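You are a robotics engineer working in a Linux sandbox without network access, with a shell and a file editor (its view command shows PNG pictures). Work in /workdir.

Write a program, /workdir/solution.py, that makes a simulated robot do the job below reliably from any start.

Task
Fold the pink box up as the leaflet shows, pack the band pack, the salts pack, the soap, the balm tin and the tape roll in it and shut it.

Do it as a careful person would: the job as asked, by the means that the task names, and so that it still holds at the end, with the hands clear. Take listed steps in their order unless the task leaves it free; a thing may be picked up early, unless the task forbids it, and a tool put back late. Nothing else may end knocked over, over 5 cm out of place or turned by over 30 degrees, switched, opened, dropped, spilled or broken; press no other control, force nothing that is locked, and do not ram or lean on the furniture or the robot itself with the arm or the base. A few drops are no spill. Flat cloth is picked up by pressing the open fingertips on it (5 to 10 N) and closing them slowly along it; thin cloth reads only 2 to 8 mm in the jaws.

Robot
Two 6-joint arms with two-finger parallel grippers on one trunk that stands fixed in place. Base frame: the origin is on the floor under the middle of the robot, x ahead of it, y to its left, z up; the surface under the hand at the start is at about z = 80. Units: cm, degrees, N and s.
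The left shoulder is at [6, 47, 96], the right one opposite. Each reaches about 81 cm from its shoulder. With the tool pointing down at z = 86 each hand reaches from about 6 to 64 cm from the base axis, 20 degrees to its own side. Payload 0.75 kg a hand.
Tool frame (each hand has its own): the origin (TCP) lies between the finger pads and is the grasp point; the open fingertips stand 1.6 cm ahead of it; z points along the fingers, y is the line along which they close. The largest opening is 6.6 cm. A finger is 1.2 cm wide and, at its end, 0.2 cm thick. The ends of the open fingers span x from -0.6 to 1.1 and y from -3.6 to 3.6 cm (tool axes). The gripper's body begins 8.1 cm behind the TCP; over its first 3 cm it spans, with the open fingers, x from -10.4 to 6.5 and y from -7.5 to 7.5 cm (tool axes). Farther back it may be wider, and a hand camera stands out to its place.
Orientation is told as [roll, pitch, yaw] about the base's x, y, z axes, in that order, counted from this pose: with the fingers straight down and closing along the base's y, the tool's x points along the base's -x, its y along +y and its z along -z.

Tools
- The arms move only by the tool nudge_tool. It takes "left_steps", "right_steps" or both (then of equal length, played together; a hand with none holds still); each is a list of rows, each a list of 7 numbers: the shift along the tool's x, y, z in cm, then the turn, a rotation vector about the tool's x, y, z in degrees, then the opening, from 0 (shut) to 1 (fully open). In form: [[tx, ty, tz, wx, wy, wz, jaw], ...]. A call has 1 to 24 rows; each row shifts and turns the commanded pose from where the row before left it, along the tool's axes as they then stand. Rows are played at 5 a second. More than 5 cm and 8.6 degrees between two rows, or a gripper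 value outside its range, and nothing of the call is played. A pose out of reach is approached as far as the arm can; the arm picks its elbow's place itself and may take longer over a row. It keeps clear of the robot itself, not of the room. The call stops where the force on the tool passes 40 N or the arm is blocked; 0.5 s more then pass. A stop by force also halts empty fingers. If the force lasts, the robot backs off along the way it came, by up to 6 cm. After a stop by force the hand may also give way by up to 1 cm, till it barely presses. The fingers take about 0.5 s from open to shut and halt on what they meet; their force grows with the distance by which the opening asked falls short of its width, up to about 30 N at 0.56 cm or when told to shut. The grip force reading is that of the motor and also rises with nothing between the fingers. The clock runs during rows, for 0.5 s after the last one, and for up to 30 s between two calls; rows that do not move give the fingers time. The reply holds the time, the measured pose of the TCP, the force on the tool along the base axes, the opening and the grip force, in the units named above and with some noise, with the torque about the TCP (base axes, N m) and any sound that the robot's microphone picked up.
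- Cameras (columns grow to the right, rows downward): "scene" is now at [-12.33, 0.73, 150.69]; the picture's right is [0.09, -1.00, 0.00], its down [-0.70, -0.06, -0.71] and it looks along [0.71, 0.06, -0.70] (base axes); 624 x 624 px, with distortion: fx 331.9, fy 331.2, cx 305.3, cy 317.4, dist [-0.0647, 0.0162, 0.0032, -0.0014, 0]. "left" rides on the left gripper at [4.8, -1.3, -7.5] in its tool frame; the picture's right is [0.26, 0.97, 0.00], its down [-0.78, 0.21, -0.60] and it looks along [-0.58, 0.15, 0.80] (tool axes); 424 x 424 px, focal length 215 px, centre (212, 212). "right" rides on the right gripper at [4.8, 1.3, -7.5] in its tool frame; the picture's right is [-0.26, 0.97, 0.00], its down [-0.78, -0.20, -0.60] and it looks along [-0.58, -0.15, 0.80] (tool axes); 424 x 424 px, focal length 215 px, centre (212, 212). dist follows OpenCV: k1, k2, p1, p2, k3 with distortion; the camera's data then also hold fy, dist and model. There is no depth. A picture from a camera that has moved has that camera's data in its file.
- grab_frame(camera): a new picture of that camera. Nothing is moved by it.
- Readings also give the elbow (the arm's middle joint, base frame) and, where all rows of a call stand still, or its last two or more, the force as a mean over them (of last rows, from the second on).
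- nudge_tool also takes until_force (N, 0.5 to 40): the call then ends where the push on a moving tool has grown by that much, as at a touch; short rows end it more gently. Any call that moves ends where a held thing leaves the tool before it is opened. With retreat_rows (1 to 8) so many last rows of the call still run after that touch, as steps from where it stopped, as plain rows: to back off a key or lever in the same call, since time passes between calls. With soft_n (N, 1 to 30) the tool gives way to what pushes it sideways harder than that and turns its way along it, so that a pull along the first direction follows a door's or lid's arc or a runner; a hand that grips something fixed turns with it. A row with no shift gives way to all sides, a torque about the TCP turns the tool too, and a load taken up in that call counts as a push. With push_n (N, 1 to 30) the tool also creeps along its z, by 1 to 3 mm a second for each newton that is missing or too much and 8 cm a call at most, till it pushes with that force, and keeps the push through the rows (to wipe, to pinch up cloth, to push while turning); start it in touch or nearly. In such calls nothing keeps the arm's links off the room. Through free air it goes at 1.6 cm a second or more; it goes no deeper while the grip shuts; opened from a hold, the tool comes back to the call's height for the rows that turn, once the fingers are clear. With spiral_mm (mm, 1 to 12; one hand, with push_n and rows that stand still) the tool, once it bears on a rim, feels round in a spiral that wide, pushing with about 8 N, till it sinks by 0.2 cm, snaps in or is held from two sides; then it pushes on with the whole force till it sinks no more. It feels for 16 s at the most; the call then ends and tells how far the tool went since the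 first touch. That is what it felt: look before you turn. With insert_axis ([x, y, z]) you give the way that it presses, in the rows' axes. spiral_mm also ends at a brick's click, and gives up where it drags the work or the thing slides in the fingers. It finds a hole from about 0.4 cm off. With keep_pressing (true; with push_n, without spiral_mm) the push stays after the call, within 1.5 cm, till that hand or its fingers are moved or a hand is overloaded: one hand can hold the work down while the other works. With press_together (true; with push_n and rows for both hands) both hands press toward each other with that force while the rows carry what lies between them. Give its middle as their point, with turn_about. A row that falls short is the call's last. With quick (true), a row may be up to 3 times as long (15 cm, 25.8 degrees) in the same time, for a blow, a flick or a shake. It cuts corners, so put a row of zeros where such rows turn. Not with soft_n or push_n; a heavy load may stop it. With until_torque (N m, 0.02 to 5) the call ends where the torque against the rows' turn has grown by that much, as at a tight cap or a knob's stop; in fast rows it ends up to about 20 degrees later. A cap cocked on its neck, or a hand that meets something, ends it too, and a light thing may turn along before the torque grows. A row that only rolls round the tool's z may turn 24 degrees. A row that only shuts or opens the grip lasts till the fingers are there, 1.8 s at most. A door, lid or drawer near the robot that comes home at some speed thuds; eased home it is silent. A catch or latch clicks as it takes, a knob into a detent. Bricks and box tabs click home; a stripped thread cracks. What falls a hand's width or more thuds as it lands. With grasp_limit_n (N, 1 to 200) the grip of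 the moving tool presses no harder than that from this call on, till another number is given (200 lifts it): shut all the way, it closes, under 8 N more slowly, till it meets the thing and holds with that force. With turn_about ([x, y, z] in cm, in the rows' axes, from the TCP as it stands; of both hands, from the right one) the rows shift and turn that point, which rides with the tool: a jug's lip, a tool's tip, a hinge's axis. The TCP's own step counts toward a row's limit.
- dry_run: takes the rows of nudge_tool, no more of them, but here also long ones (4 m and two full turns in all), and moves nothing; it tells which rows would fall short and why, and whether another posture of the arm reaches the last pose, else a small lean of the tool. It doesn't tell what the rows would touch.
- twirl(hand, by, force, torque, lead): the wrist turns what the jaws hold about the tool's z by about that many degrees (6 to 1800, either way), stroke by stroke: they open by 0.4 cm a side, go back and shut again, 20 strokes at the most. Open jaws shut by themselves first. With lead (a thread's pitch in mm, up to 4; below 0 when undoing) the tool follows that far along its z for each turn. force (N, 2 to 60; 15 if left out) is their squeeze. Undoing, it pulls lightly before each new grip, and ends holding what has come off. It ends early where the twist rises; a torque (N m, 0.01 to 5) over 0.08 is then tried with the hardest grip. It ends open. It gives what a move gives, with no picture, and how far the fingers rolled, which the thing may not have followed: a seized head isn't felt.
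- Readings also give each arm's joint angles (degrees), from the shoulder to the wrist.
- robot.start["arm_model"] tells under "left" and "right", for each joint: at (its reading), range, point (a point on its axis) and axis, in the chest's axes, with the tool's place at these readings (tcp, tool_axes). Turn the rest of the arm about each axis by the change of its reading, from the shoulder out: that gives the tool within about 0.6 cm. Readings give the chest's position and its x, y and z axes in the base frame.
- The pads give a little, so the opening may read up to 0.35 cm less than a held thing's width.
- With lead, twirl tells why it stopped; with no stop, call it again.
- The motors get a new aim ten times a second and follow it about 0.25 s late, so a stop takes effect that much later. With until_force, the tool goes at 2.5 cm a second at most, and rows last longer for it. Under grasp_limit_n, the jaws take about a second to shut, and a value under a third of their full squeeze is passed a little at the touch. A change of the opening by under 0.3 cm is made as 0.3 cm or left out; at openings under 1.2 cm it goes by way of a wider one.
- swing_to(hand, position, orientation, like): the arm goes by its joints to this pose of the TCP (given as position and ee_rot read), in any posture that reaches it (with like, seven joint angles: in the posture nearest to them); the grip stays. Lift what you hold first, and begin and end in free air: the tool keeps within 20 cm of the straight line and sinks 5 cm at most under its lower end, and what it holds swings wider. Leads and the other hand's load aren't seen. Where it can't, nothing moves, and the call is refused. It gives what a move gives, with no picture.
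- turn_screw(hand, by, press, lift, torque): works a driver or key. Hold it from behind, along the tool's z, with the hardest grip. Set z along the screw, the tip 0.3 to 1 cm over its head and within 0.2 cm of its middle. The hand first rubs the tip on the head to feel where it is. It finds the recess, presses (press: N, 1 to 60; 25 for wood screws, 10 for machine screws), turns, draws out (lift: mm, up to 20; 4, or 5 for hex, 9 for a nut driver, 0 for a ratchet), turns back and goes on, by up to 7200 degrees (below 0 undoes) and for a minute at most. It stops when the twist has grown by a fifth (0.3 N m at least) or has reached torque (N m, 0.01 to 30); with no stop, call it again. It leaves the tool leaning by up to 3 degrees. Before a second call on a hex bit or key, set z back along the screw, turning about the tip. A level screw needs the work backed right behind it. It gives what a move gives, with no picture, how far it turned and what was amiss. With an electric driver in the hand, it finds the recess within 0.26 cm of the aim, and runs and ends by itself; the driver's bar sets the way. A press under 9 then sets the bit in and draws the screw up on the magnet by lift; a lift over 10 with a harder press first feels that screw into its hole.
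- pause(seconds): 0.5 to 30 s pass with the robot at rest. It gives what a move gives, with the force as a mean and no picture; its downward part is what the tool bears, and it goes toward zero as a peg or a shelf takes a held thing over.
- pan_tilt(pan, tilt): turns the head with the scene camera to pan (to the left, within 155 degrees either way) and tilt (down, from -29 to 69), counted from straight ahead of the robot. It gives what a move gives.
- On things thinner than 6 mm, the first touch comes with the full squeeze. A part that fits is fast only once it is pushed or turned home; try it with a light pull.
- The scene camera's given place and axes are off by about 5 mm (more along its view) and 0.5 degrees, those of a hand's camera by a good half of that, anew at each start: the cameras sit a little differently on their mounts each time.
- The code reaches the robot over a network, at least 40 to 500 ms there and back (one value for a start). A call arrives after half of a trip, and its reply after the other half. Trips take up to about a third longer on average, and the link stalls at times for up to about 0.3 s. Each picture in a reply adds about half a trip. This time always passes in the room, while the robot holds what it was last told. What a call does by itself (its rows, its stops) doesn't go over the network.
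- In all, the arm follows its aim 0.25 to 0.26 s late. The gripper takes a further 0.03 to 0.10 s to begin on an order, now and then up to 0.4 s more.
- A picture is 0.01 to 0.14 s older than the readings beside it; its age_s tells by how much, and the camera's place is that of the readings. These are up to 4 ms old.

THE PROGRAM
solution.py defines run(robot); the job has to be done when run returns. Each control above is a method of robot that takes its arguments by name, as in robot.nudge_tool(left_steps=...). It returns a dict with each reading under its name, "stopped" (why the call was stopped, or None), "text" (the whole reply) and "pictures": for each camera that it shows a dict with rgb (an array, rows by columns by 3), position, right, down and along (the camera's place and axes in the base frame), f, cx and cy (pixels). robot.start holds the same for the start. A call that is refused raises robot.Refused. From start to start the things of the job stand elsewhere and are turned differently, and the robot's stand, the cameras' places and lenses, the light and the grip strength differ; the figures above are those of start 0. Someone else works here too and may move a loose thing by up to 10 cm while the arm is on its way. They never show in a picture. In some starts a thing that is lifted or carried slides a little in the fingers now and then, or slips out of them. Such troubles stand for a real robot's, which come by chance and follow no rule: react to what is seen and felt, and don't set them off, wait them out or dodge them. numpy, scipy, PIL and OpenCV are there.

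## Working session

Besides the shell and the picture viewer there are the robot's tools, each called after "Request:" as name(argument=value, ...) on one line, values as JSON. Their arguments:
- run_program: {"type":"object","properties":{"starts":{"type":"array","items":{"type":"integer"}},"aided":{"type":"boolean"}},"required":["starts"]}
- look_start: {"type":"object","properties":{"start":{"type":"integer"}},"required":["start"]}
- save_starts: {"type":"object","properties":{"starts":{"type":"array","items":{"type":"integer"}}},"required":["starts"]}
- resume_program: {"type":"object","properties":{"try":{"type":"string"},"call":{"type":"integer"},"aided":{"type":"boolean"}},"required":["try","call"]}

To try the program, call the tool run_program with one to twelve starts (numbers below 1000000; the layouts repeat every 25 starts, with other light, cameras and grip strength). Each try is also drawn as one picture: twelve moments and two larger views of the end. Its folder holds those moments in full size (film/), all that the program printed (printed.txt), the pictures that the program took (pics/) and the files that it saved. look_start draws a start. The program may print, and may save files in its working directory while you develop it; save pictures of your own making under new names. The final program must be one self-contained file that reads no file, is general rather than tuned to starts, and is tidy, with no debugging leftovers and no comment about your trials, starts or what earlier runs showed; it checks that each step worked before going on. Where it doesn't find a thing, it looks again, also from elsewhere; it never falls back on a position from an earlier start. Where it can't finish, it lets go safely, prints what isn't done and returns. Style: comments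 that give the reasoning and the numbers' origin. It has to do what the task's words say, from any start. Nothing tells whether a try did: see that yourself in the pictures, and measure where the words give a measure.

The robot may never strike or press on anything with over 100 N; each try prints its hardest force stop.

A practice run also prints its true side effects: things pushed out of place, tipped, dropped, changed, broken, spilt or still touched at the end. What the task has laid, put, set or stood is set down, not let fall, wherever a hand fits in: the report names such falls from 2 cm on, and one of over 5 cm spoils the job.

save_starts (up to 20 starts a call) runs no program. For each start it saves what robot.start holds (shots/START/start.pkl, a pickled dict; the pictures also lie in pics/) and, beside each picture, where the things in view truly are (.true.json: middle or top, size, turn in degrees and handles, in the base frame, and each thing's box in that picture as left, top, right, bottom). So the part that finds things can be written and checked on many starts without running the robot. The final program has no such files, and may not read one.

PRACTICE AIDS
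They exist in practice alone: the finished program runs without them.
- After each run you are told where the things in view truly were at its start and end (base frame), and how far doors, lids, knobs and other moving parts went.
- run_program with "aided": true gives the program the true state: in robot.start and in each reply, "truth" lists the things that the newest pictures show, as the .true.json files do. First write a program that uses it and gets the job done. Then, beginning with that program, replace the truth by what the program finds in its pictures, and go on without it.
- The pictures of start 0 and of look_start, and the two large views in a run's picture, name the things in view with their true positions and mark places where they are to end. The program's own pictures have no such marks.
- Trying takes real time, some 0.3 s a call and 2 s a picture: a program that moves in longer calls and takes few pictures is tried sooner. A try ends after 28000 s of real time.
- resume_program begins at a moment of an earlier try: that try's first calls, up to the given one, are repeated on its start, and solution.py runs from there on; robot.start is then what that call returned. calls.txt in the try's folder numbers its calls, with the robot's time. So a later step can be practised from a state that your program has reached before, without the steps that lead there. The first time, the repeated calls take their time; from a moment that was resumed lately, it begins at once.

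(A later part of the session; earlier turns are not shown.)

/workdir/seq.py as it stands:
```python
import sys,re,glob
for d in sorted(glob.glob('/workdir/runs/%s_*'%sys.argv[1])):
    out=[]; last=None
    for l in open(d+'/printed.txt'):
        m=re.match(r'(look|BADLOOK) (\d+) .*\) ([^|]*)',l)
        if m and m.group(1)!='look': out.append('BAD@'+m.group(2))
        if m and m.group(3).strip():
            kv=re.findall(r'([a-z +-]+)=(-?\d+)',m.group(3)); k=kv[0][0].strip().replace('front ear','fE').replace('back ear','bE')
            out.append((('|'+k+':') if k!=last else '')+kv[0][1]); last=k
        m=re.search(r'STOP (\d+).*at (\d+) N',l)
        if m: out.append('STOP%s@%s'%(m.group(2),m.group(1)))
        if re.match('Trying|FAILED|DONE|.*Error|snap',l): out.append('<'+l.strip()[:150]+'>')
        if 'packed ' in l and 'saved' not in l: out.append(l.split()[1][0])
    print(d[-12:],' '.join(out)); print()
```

```bash
cd /workdir && python3 seq.py 081 && wc -l src/*.py
```

```text
081_start100 |side-:1 STOP42@18 1 20 41 84 87 87 86 |side+:0 -0 1 22 STOP40@113 40 84 90 |side-:84 87 |fE+:-23 74 |bE+:-16 75 |side-:85 86 |fE-:-13 77 <Trying to fold in the near ears: the box has crept away.> |side-:77 87 |fE-:76 |bE-:-15 73 |side-:69 88 |top:4 8 14 23 39 71 |side-:86 88 |front:-0 18 32 41 |side+:78 88 |side-:79 88 |front:48 90 |bE+:74 99 |wing+:2 15 43 97 |flap:0 0 0 1 12 23 68 |bE-:73 96 |wing-:5 22 81 100 T T T T T |flap:68 |lid:0 89 <snap ([40.8, 22.0, 80.1], 1.0, 0) back=88 lid=94 backE-=94 backE+=94 wing-=100 side-=91 top=92 wing+=97 side+=90> <DONE>

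081_start101 |side-:2 16 34 80 88 88 86 |side+:-1 -1 3 15 40 <Trying to fold up the far side: the box has crept away.> |side-:86 89 |side+:41 85 93 |fE+:-31 78 |bE+:-19 75 <Trying to fold in the far ears: the box has crept away.> |side-:88 88 |fE+:76 |bE+:75 |side-:88 89 |fE-:-22 79 |bE-:-18 79 |side-:73 90 |top:1 9 14 27 49 86 |side-:89 90 |front:-1 20 38 45 |side-:85 90 |front:45 STOP48@381 <snap ([40.5, 21.7, 80.2], -6.0, 0) frontE+=109 side+=92 top=95 front=83 inner=8 side-=91 backE+=74 backE-=76> <snap ([40.5, 21.7, 80.1], -6.0, 0) side+=92 top=95 front=83 inner=7 side-=91 backE+=74 backE-=76> <snap ([40.5, 21.7, 80.1], -6.0, 0) side+=92 top=95 front=83 inner=7 side-=91 backE+=74 backE-=76> <Trying to roll the front wall over: the inner wall would not come down.> 51 <snap ([40.5, 23.0, 80.1], -5.0, 0) backE+=74 side+=91 top=85 front=88 side-=90 frontE+=90 backE-=76> <snap ([40.5, 23.0, 80.1], -5.0, 0) backE+=74 side+=91 top=85 front=88 side-=90 backE-=76> <snap ([40.5, 23.0, 80.1], -5.0, 0) backE+=74 side+=91 top=85 front=88 side-=90 backE-=76> 89 |bE+:74 97 |wing+:2 20 82 102 |flap:1 19 67 |bE-:78 94 |wing-:7 22 80 98 T T T T T |flap:64 |lid:0 89 <snap ([40.1, 22.7, 80.1], -1.0, 0) back=88 lid=95 backE-=90 backE+=90 wing-=98 side-=90 top=91 wing+=103 side+=90> <DONE>

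081_start103 |side-:-0 0 2 4 5 8 18 26 56 83 <Trying to fold up the near side: the box has crept away.> 83 87 88 88 |side+:1 2 22 50 86 91 |side-:88 88 |fE+:-30 78 |bE+:-19 74 |fE-:-15 72 <Trying to fold in the near ears: the box has crept away.> |side-:75 88 |fE-:72 |bE-:-16 77 |side-:72 89 |top:3 10 16 28 42 85 |front:-0 20 38 41 |side-:81 89 |front:43 89 |bE+:74 94 |wing+:2 3 22 30 34 <Trying to fold up the far wing: the box has crept away.> 35 79 100 |flap:-0 25 78 |bE-:76 94 |wing-:5 19 54 96 T <Trying to pack the goods: the left arm was stopped on its way.> <Trying to pack the goods: the left arm was stopped on its way.> T T T T |flap:75 |lid:1 STOP58@803 STOP50@804 <Trying to shut the lid: the lid has sprung open again.> BAD@818 |flap:86 BAD@821 96 76 |lid:93 <snap ([40.7, 28.0, 80.2], -1.0, 0) back=88 lid=95 backE-=90 backE+=90 wing-=97 side-=91 top=95 wing+=101 side+=91 flap=85> <DONE>

081_start104 |side-:-1 -0 10 24 59 86 88 88 90 |side+:0 -0 2 19 41 83 90 |side-:89 90 |fE+:-26 79 |bE+:-18 76 |side-:88 89 |fE-:-21 77 |bE-:-21 77 |side-:72 90 |top:-0 9 18 20 35 83 |side-:88 89 |front:1 21 38 42 |side+:81 91 |side-:85 91 |front:47 STOP40@352 STOP52@373 <snap ([40.9, 23.8, 80.1], -6.0, 0) frontE-=94 frontE+=89 top=91 side+=92 inner=22 front=61 side-=90 backE+=74 backE-=75> <snap ([40.9, 23.8, 80.1], -6.0, 0) frontE-=94 top=91 side+=92 inner=22 front=61 side-=90 backE+=74 backE-=75> <snap ([40.9, 23.8, 80.1], -6.0, 0) frontE-=94 top=91 side+=92 inner=21 front=61 side-=90 backE+=74 backE-=75> <Trying to roll the front wall over: the inner wall would not come down.> 52 <snap ([41.3, 24.7, 80.1], -8.0, 0) backE+=74 side+=92 inner=14 side-=89 top=91 front=66 frontE+=89 backE-=75> <snap ([41.3, 24.7, 80.1], -8.0, 0) backE+=74 side+=92 inner=14 side-=89 top=91 front=66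 backE-=75> <snap ([41.3, 24.7, 80.1], -8.0, 0) backE+=74 side+=92 inner=14 side-=89 top=91 front=66 backE-=75> STOP46@410 <snap ([42.2, 24.2, 80.4], -12.0, 2) frontE-=89 side+=92 inner=15 side-=91 top=94 front=66 backE+=74 backE-=75 back=-2> <snap ([42.2, 24.2, 80.4], -12.0, 2) frontE-=88 side+=92 inner=15 side-=91 top=94 front=66 backE+=74 backE-=75 back=-2> <snap ([42.2, 24.2, 80.4], -12.0, 2) frontE-=88 side+=92 inner=15 side-=91 top=94 front=66 backE+=74 backE-=75 back=-2> <Trying to roll the front wall over: the inner wall would not come down.> |side-:89 87 |front:54 <snap ([39.6, 22.0, 80.1], 0.0, 0) backE+=74 frontE-=87 side+=92 inner=14 side-=89 top=84 front=51 frontE+=88 backE-=75> <snap ([39.6, 22.0, 80.1], 0.0, 0) backE+=74 frontE-=87 side+=92 inner=14 side-=89 top=84 front=51 backE-=75> <snap ([39.6, 22.0, 80.1], 0.0, 0) backE+=74 frontE-=87 side+=92 inner=14 side-=89 top=84 front=51 backE-=75> 39 |inner:100 <Trying to roll the front wall over: the front wall did not lock.> BAD@498 |side-:86 87 88 |front:26 <snap ([39.6, 22.2, 80.1], 0.0, 0) backE+=73 frontE-=78 side+=88 side-=90 inner=14 front=8 backE-=75 top=83 frontE+=63> <snap ([39.6, 22.2, 80.1], 0.0, 0) backE+=73 frontE-=78 side+=88 side-=90 inner=14 front=8 backE-=75 top=83 frontE+=63> <snap ([39.6, 22.2, 80.1], 0.0, 0) backE+=73 frontE-=78 side+=88 side-=90 inner=14 front=8 backE-=75 frontE+=63> <snap ([39.9, 21.9, 82.7], 1.0, 18) frontE+=65 frontE-=78 side-=89 side+=84 inner=14 front=18 backE-=75 backE+=73 back=-2> <snap ([39.9, 21.9, 82.7], 1.0, 18) frontE+=65 frontE-=78 side-=88 side+=84 inner=14 front=18 top=83 backE-=75 backE+=73> <snap ([39.9, 21.9, 82.7], 1.0, 18) frontE+=65 frontE-=78 side-=88 side+=84 inner=14 front=18 top=83 backE-=75 backE+=73> <Trying to roll the front wall over: the inner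 wall would not come down.> 34 <snap ([39.9, 22.3, 80.1], 1.0, 0) backE+=73 frontE-=78 side+=86 side-=88 inner=14 front=12 top=83 backE-=74 frontE+=64> <snap ([39.9, 22.3, 80.1], 1.0, 0) backE+=73 frontE-=78 side+=86 side-=88 inner=14 front=12 top=83 backE-=74 frontE+=64> <snap ([39.9, 22.3, 80.1], 1.0, 0) backE+=73 frontE-=78 side+=86 side-=88 inner=14 front=12 backE-=74 frontE+=64> <snap ([40.2, 22.0, 83.0], 2.0, 21) frontE+=68 frontE-=78 side-=88 side+=84 inner=14 front=21 backE-=74 backE+=73 back=-2> <snap ([40.2, 22.0, 83.0], 2.0, 21) frontE+=68 frontE-=78 side-=88 side+=84 inner=14 front=21 top=83 backE-=74 backE+=73> <snap ([40.2, 22.0, 83.0], 2.0, 21) frontE+=68 frontE-=78 side-=88 side+=84 inner=14 front=21 top=83 backE-=74 backE+=73> <Trying to roll the front wall over: the inner wall would not come down.> 25 <snap ([40.2, 23.5, 80.1], 0.0, 0) backE+=73 frontE-=78 side+=84 side-=87 inner=14 front=12 top=83 backE-=74 frontE+=70> <snap ([40.2, 23.5, 80.1], 0.0, 0) backE+=73 frontE-=78 side+=84 side-=87 inner=14 front=12 top=83 backE-=74 frontE+=70> <snap ([40.2, 23.5, 80.1], 0.0, 0) backE+=73 frontE-=78 side+=84 side-=87 inner=14 front=12 backE-=74 frontE+=70> 28 |inner:99 <Trying to roll the front wall over: the front wall did not lock.> |front:20 <snap ([40.3, 23.3, 80.1], 0.0, 0) backE+=73 frontE-=66 side+=85 side-=85 inner=14 front=12 top=83 frontE+=80 backE-=74> <snap ([40.3, 23.3, 80.1], 0.0, 0) backE+=73 frontE-=66 side+=85 side-=85 inner=14 front=12 top=83 backE-=74> <snap ([40.3, 23.3, 80.1], 0.0, 0) backE+=73 frontE-=66 side+=85 side-=85 inner=14 front=12 backE-=74> 31 |inner:98 <Trying to roll the front wall over: the front wall did not lock.> <FAILED roll> <snap ([40.5, 23.2, 80.2], 0.0, 0) inner=13 frontE+=80 frontE-=62 front=2 side-=90 side+=88 backE-=74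 backE+=73>

081_start105 |side-:1 STOP46@17 0 4 18 34 82 90 91 86 |side+:-1 16 40 83 90 |side-:86 91 |fE+:-27 81 |bE+:-18 72 <Trying to fold in the far ears: the box has crept away.> |side-:90 89 |fE+:77 |bE+:72 |side-:89 91 |fE-:-25 79 <Trying to fold in the near ears: the box has crept away.> |side-:77 91 |fE-:78 |bE-:-23 75 |side-:73 90 |top:1 3 10 17 28 51 86 |side-:91 91 |front:0 20 38 |side+:78 90 |side-:85 92 |front:38 STOP42@392 <snap ([40.9, 23.4, 80.1], -7.0, 0) frontE+=96 side+=91 top=70 inner=47 front=71 side-=92 backE+=71 backE-=74> <snap ([40.9, 23.4, 80.1], -7.0, 0) side+=91 top=70 inner=47 front=71 side-=92 backE+=71 backE-=74> <snap ([40.9, 23.4, 80.1], -7.0, 0) side+=91 top=71 inner=46 front=71 side-=92 backE+=71 backE-=74> <Trying to roll the front wall over: the inner wall would not come down.> 46 <snap ([41.2, 24.2, 80.1], -9.0, 0) backE+=71 side+=90 inner=26 side-=91 top=92 front=47 frontE+=88 backE-=74> <snap ([41.2, 24.2, 80.1], -9.0, 0) backE+=71 side+=90 inner=26 side-=91 top=92 front=47 backE-=74> <snap ([41.2, 24.2, 80.1], -9.0, 0) backE+=71 side+=90 inner=26 side-=91 top=92 front=47 backE-=74> <snap ([41.1, 24.5, 80.3], -8.0, 1) side+=91 inner=20 side-=92 top=98 front=46 backE-=74 backE+=71> <snap ([41.1, 24.5, 80.2], -8.0, 1) side+=91 inner=20 side-=92 top=98 front=46 backE-=74 backE+=71> <snap ([41.2, 24.5, 80.2], -8.0, 1) side+=91 inner=20 side-=92 top=98 front=46 backE-=74 backE+=71> <Trying to roll the front wall over: the inner wall would not come down.> BAD@447 |side-:100 91 89 |front:25 <snap ([39.8, 22.9, 80.1], 0.0, 0) frontE-=121 backE+=71 inner=27 side+=85 side-=88 top=99 front=32 frontE+=117> <snap ([39.8, 22.9, 80.1], 0.0, 0) frontE-=121 backE+=71 inner=27 side+=85 side-=88 top=98 front=32 frontE+=118> <snap ([39.8, 22.9, 80.1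], 0.0, 0) frontE-=121 backE+=71 inner=27 side+=85 side-=88 top=98 front=32 frontE+=118> 57 |inner:100 <Trying to roll the front wall over: the front wall did not lock.> |front:62 56 |inner:102 <Trying to roll the front wall over: the front wall did not lock.> |side-:85 90 |front:62 <snap ([39.4, 21.2, 80.1], -1.0, 0) frontE-=116 backE+=71 side+=77 side-=87 inner=29 front=27 top=105 frontE+=104> <snap ([39.4, 21.2, 80.1], -1.0, 0) frontE-=116 backE+=71 side+=77 side-=87 inner=29 front=27 top=105 frontE+=104> <snap ([39.4, 21.2, 80.1], -1.0, 0) frontE-=116 backE+=71 side+=77 side-=87 inner=29 front=27 top=105 frontE+=104> 80 |inner:100 <Trying to roll the front wall over: the front wall did not lock.> |side-:84 88 |front:63 <snap ([39.5, 21.4, 80.1], 0.0, 0) frontE-=108 backE+=71 side+=76 side-=87 inner=29 front=24 top=104 frontE+=96> <snap ([39.5, 21.4, 80.1], 0.0, 0) frontE-=108 backE+=71 side+=76 side-=87 inner=29 front=24 top=104 frontE+=96> <snap ([39.5, 21.4, 80.1], 0.0, 0) frontE-=108 backE+=71 side+=76 side-=87 inner=29 front=24 top=104 frontE+=96> 57 |inner:102 <Trying to roll the front wall over: the front wall did not lock.> BAD@664 |side-:85 84 89 |front:64 <snap ([39.6, 21.3, 80.1], 0.0, 0) frontE-=109 backE+=70 side-=87 side+=77 inner=29 front=24 top=104 frontE+=95> <snap ([39.6, 21.3, 80.1], 0.0, 0) frontE-=109 backE+=70 side-=87 side+=77 inner=29 front=24 top=104 frontE+=95> <snap ([39.6, 21.3, 80.1], 0.0, 0) frontE-=109 backE+=70 side-=87 side+=77 inner=29 front=24 top=104 frontE+=95> 56 |inner:102 <Trying to roll the front wall over: the front wall did not lock.> <FAILED roll> <snap ([39.2, 19.1, 80.2], 4.0, 0) inner=26 frontE+=79 frontE-=80 front=12 top=85 side+=76 side-=86 backE+=70 backE-=74>

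081_start106 |side-:-0 20 38 81 89 89 89 |side+:0 3 22 42 83 91 |side-:87 89 |fE+:-27 75 |bE+:-17 73 |side-:89 88 |fE-:-22 78 <Trying to fold in the near ears: the box has crept away.> |side-:75 91 |fE-:77 |bE-:-19 77 |side-:72 90 |top:-0 5 14 26 43 <Trying to crease the front wall's top: the box has crept away.> |side-:90 91 |top:43 79 |front:7 21 39 |side+:79 87 |side-:83 90 |front:37 STOP48@363 <snap ([40.5, 22.9, 80.1], -1.0, 0) frontE-=89 frontE+=89 top=86 front=72 inner=25 side+=90 side-=90 backE+=71 backE-=74> <snap ([40.5, 22.9, 80.1], -1.0, 0) frontE-=89 top=86 front=72 inner=25 side+=90 side-=90 backE+=71 backE-=74> <snap ([40.5, 22.9, 80.1], -1.0, 0) frontE-=89 top=86 front=72 inner=25 side+=90 side-=90 backE+=71 backE-=74> <Trying to roll the front wall over: the inner wall would not come down.> 49 <snap ([40.6, 24.1, 80.1], 0.0, 0) backE+=71 side+=90 top=87 inner=17 front=90 side-=89 frontE+=90 backE-=74> <snap ([40.6, 24.1, 80.1], 0.0, 0) backE+=71 side+=90 top=87 inner=17 front=90 side-=89 backE-=74> <snap ([40.6, 24.1, 80.1], 0.0, 0) backE+=71 side+=90 top=87 inner=17 front=90 side-=89 backE-=74> STOP47@407 <snap ([41.8, 23.9, 80.1], -4.0, 0) frontE-=90 side+=90 top=76 front=76 inner=41 side-=91 backE+=71 backE-=74> <snap ([41.8, 23.9, 80.1], -4.0, 0) frontE-=90 side+=90 top=76 front=76 inner=41 side-=91 backE+=71 backE-=74> <snap ([41.8, 23.9, 80.1], -4.0, 0) frontE-=90 side+=90 top=76 front=76 inner=40 side-=91 backE+=71 backE-=74> <Trying to roll the front wall over: the inner wall would not come down.> |side-:90 90 |front:56 <snap ([39.8, 22.5, 80.1], 0.0, 0) frontE-=91 backE+=71 side+=90 inner=21 top=90 front=62 side-=90 frontE+=88> <snap ([39.8, 22.5, 80.1], 0.0, 0) frontE-=91 backE+=71 side+=90 inner=21 top=90 front=62 side-=90 backE-=74> <snap ([39.8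, 22.5, 80.1], 0.0, 0) frontE-=91 backE+=71 side+=90 inner=21 top=90 front=62 side-=90 backE-=74> 62 |inner:100 <Trying to roll the front wall over: the front wall did not lock.> |side-:83 89 |front:43 <snap ([40.1, 22.6, 80.1], 0.0, 0) frontE-=101 backE+=70 side+=87 inner=17 top=97 front=51 side-=87 frontE+=101> <snap ([40.1, 22.6, 80.1], 0.0, 0) frontE-=101 backE+=70 side+=87 inner=17 top=97 front=51 side-=87 backE-=74> <snap ([40.1, 22.6, 80.1], 0.0, 0) backE+=70 side+=87 inner=17 top=97 front=51 side-=87 backE-=74> 52 |inner:19 <Trying to roll the front wall over: the front wall did not lock.> |front:30 <snap ([39.6, 20.4, 80.1], 4.0, 0) frontE-=111 backE+=70 side+=87 inner=19 top=102 side-=88 front=38 frontE+=111> <snap ([39.6, 20.4, 80.1], 4.0, 0) frontE-=111 backE+=70 side+=87 inner=19 top=102 side-=88 front=38 frontE+=111> <snap ([39.6, 20.4, 80.1], 4.0, 0) frontE-=111 backE+=70 side+=87 inner=19 top=102 side-=88 front=38 frontE+=111> STOP51@580 <snap ([40.5, 20.1, 80.1], -1.0, 0) frontE+=150 frontE-=131 side+=92 inner=18 top=103 side-=87 front=41 backE+=70 backE-=74> <snap ([40.5, 20.1, 80.1], -1.0, 0) frontE+=150 frontE-=131 side+=92 inner=18 top=103 side-=87 front=41 backE+=70 backE-=74> <snap ([40.5, 20.1, 80.1], -1.0, 0) frontE+=150 frontE-=131 side+=92 inner=18 top=103 side-=87 front=41 backE+=70 backE-=74> <Trying to roll the front wall over: the inner wall would not come down.> |side-:87 88 |front:24 <snap ([40.1, 20.9, 80.1], -1.0, 0) backE+=70 frontE-=80 side+=91 inner=18 side-=89 top=87 front=20 frontE+=86> <snap ([40.1, 20.9, 80.1], -1.0, 0) backE+=70 frontE-=80 side+=91 inner=18 side-=89 top=87 front=20 backE-=74> <snap ([40.1, 20.9, 80.1], -1.0, 0) backE+=70 frontE-=80 side+=91 inner=18 side-=89 top=87 front=20 backE-=74> 38 |inner:100 <Trying to roll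 the front wall over: the front wall did not lock.> |front:46 <snap ([40.4, 20.6, 80.1], -1.0, 0) backE+=70 frontE-=73 side+=88 inner=16 side-=88 front=13 top=87 frontE+=86> <snap ([40.4, 20.6, 80.1], -1.0, 0) backE+=70 frontE-=73 side+=88 inner=16 side-=88 front=13 top=87 backE-=74> <snap ([40.4, 20.6, 80.1], -1.0, 0) backE+=70 frontE-=73 side+=88 inner=16 side-=88 front=13 top=87 backE-=74> 38 |inner:100 <Trying to roll the front wall over: the front wall did not lock.> <FAILED roll> <snap ([40.6, 20.3, 80.2], -1.0, 0) inner=15 frontE-=72 top=77 front=12 frontE+=86 side-=88 side+=88 backE-=74 backE+=70>

081_start108 |side-:-1 5 22 53 85 89 89 87 |side+:-0 2 17 37 41 <Trying to fold up the far side: the box has crept away.> |side-:87 90 |side+:41 41 79 91 |side-:90 91 |fE+:-30 80 |bE+:-19 76 |side-:90 90 |fE-:-24 76 <Trying to fold in the near ears: the box has crept away.> |side-:79 92 |fE-:75 |bE-:-22 76 |side-:73 90 |top:1 9 18 26 52 81 |front:1 22 40 |side+:78 87 |side-:82 91 |front:35 89 |bE+:76 96 |wing+:-0 25 91 102 |flap:0 19 66 |bE-:75 95 |wing-:3 19 54 97 <Trying to pack the goods: the right arm was stopped on its way.> T T T T T |flap:63 |lid:-0 94 <snap ([40.7, 22.2, 80.1], 0.0, 0) back=88 lid=95 backE-=90 backE+=89 wing-=98 side-=91 wing+=103 top=92 side+=90> <DONE>

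081_start109 |side-:0 4 23 41 82 88 89 88 |side+:-1 3 23 50 86 |side-:87 87 |fE+:-7 73 |bE+:-7 73 |fE-:-20 80 <Trying to fold in the near ears: the box has crept away.> |side-:74 91 |fE-:79 |bE-:-17 75 |side-:72 90 |top:1 9 17 23 41 85 |front:-0 20 37 43 |side+:80 85 |side-:80 90 |front:49 90 |bE+:73 97 |wing+:0 19 47 97 |flap:0 -0 0 STOP44@432 0 25 75 |bE-:74 94 |wing-:9 22 90 100 <Trying to pack the goods: the band pack slipped out.> T T T T T |flap:74 |lid:2 89 <snap ([39.6, 22.3, 80.2], 1.0, 0) back=88 lid=94 backE-=93 backE+=95 wing-=100 side-=90 wing+=98 top=95 side+=90> <DONE>

081_start111 |side-:-0 15 34 81 92 91 86 |side+:-0 13 13 27 57 85 87 |fE+:-12 78 |bE+:-10 74 |fE-:-26 80 <Trying to fold in the near ears: the box has crept away.> |side-:77 90 |fE-:79 |bE-:-24 74 |side-:73 89 |top:-0 0 6 13 16 28 52 87 |side-:90 92 |front:-1 18 33 40 |side+:76 87 |side-:84 91 |front:43 89 |bE+:73 87 |wing+:2 1 0 -0 0 0 -0 -1 -0 -1 0 0 -1 -0 -0 -1 <Trying to fold up the far wing: the wing+ panel would not fold.> -1 0 -0 -0 -1 -0 -1 -1 0 -0 -0 -0 -1 -0 0 0 <Trying to fold up the far wing: the wing+ panel would not fold.> -1 -0 -1 -0 -0 -0 1 1 0 1 -0 -1 2 2 2 2 <Trying to fold up the far wing: the wing+ panel would not fold.> 1 4 3 3 5 6 5 5 4 3 20 17 17 17 16 15 <Trying to fold up the far wing: the wing+ panel would not fold.> 15 16 17 16 16 <Trying to fold up the far wing: the box has crept away.> 17 16 15 21 17 17 17 <Trying to fold up the far wing: the box has crept away.> 17 16 15 16 17 18 17 <Trying to fold up the far wing: the box has crept away.> <FAILED wing+> <snap ([36.8, 21.7, 80.2], 7.0, 0) wing+=20 backE+=85 side+=90 backE-=72>

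081_start118 |side-:1 6 24 61 86 86 86 |side+:0 3 21 40 82 91 |side-:86 86 |fE+:-25 76 |bE+:-17 74 |side-:86 86 |fE-:-12 78 <Trying to fold in the near ears: the box has crept away.> |side-:74 87 |fE-:77 |bE-:-14 74 |side-:69 87 |top:-0 1 7 13 17 27 51 <Trying to crease the front wall's top: the box has crept away.> |side-:87 88 |top:51 81 |front:4 16 33 44 |side+:83 91 |side-:83 88 |front:47 89 |bE+:73 99 |wing+:0 16 44 95 |flap:1 STOP42@477 1 2 27 56 76 |bE-:73 99 |wing-:4 17 45 92 99 T T T <Trying to pack the goods: the right arm was stopped on its way.> T <Trying to pack the goods: the left arm was stopped on its way.> <Trying to pack the goods: the tape roll could not be packed.> <Trying to pack the goods: the tape roll could not be packed.> <Trying to pack the goods: the tape roll could not be packed.> <Trying to pack the goods: the tape roll could not be packed.> <Trying to pack the goods: the tape roll could not be packed.> <FAILED packed> <snap ([40.8, 22.0, 80.2], -1.0, 0) top=95 front=90 inner=84 side-=90 side+=90 backE-=90 backE+=94>

081_start123 |side-:-0 20 39 84 88 89 87 |side+:1 18 39 STOP40@92 40 STOP40@101 40 79 88 |fE+:-12 74 |bE+:-10 74 |side-:86 89 |fE-:-22 77 |bE-:-19 76 |side-:72 91 |top:2 1 10 17 24 40 76 |side-:90 91 |front:-1 13 33 42 |side+:76 86 |side-:83 91 |front:44 89 |bE+:73 97 |wing+:2 15 45 99 |flap:1 15 40 75 |bE-:75 95 |wing-:2 19 54 97 T T T T T |flap:74 |lid:-1 89 <snap ([40.5, 22.3, 80.1], 0.0, 0) back=88 lid=92 backE-=92 backE+=91 wing-=97 side-=90 wing+=100 top=91 side+=89> <DONE>

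081_start124 |side-:0 0 15 35 79 88 89 88 |side+:1 22 41 84 90 |side-:89 88 |fE+:-25 79 |bE+:-17 73 |side-:87 88 |fE-:-20 78 <Trying to fold in the near ears: the box has crept away.> |side-:75 88 |fE-:78 |bE-:-21 77 |side-:71 89 |top:3 10 18 26 52 91 |front:-1 15 30 41 |side+:83 90 |side-:81 89 |front:47 <snap ([39.5, 22.3, 80.1], 0.0, 0) backE+=71 side+=90 top=88 front=91 side-=89 frontE+=91 backE-=74> <snap ([39.5, 22.3, 80.1], 0.0, 0) backE+=71 side+=90 top=88 front=91 side-=89 backE-=74> <snap ([39.5, 22.3, 80.1], 0.0, 0) backE+=71 side+=90 top=88 front=91 side-=89 backE-=74> 89 |bE+:72 96 |wing+:-0 23 93 |flap:1 25 76 |bE-:75 93 |wing-:6 STOP45@457 6 21 80 99 <Trying to pack the goods: the right arm was stopped on its way.> T T T T T |flap:75 |lid:2 88 <snap ([40.5, 22.1, 80.1], 1.0, 0) back=88 lid=94 backE-=92 backE+=91 wing-=99 side-=91 wing+=95 top=93 side+=90> <DONE>

    59 src/00_head.py
   316 src/10_arm.py
   111 src/20_model.py
   354 src/30_vision.py
   114 src/35_goods.py
   138 src/40_moves.py
    32 src/45_look.py
   438 src/50_job.py
   147 src/55_pack.py
   127 src/57_lid.py
    69 src/58_main.py
    16 src/60_run.py
    22 src/dbg.py
    82 src/dev_job.py
    20 src/e1.py
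    19 src/e2.py
    23 src/e3.py
    58 src/exp_base.py
    46 src/kin.py
    33 src/lib0.py
    24 src/x1.py
    36 src/x10.py
    10 src/x11.py
    28 src/x12.py
    28 src/x13.py
    28 src/x13_lid_ok.py
    33 src/x14.py
    37 src/x15.py
     4 src/x16.py
    37 src/x17.py
    45 src/x2.py
    11 src/x20.py
    15 src/x21.py
    33 src/x22.py
    34 src/x3.py
    12 src/x4.py
     6 src/x5.py
    25 src/x6.py
    19 src/x7.py
    36 src/x8.py
    11 src/x9.py
  2736 total
```

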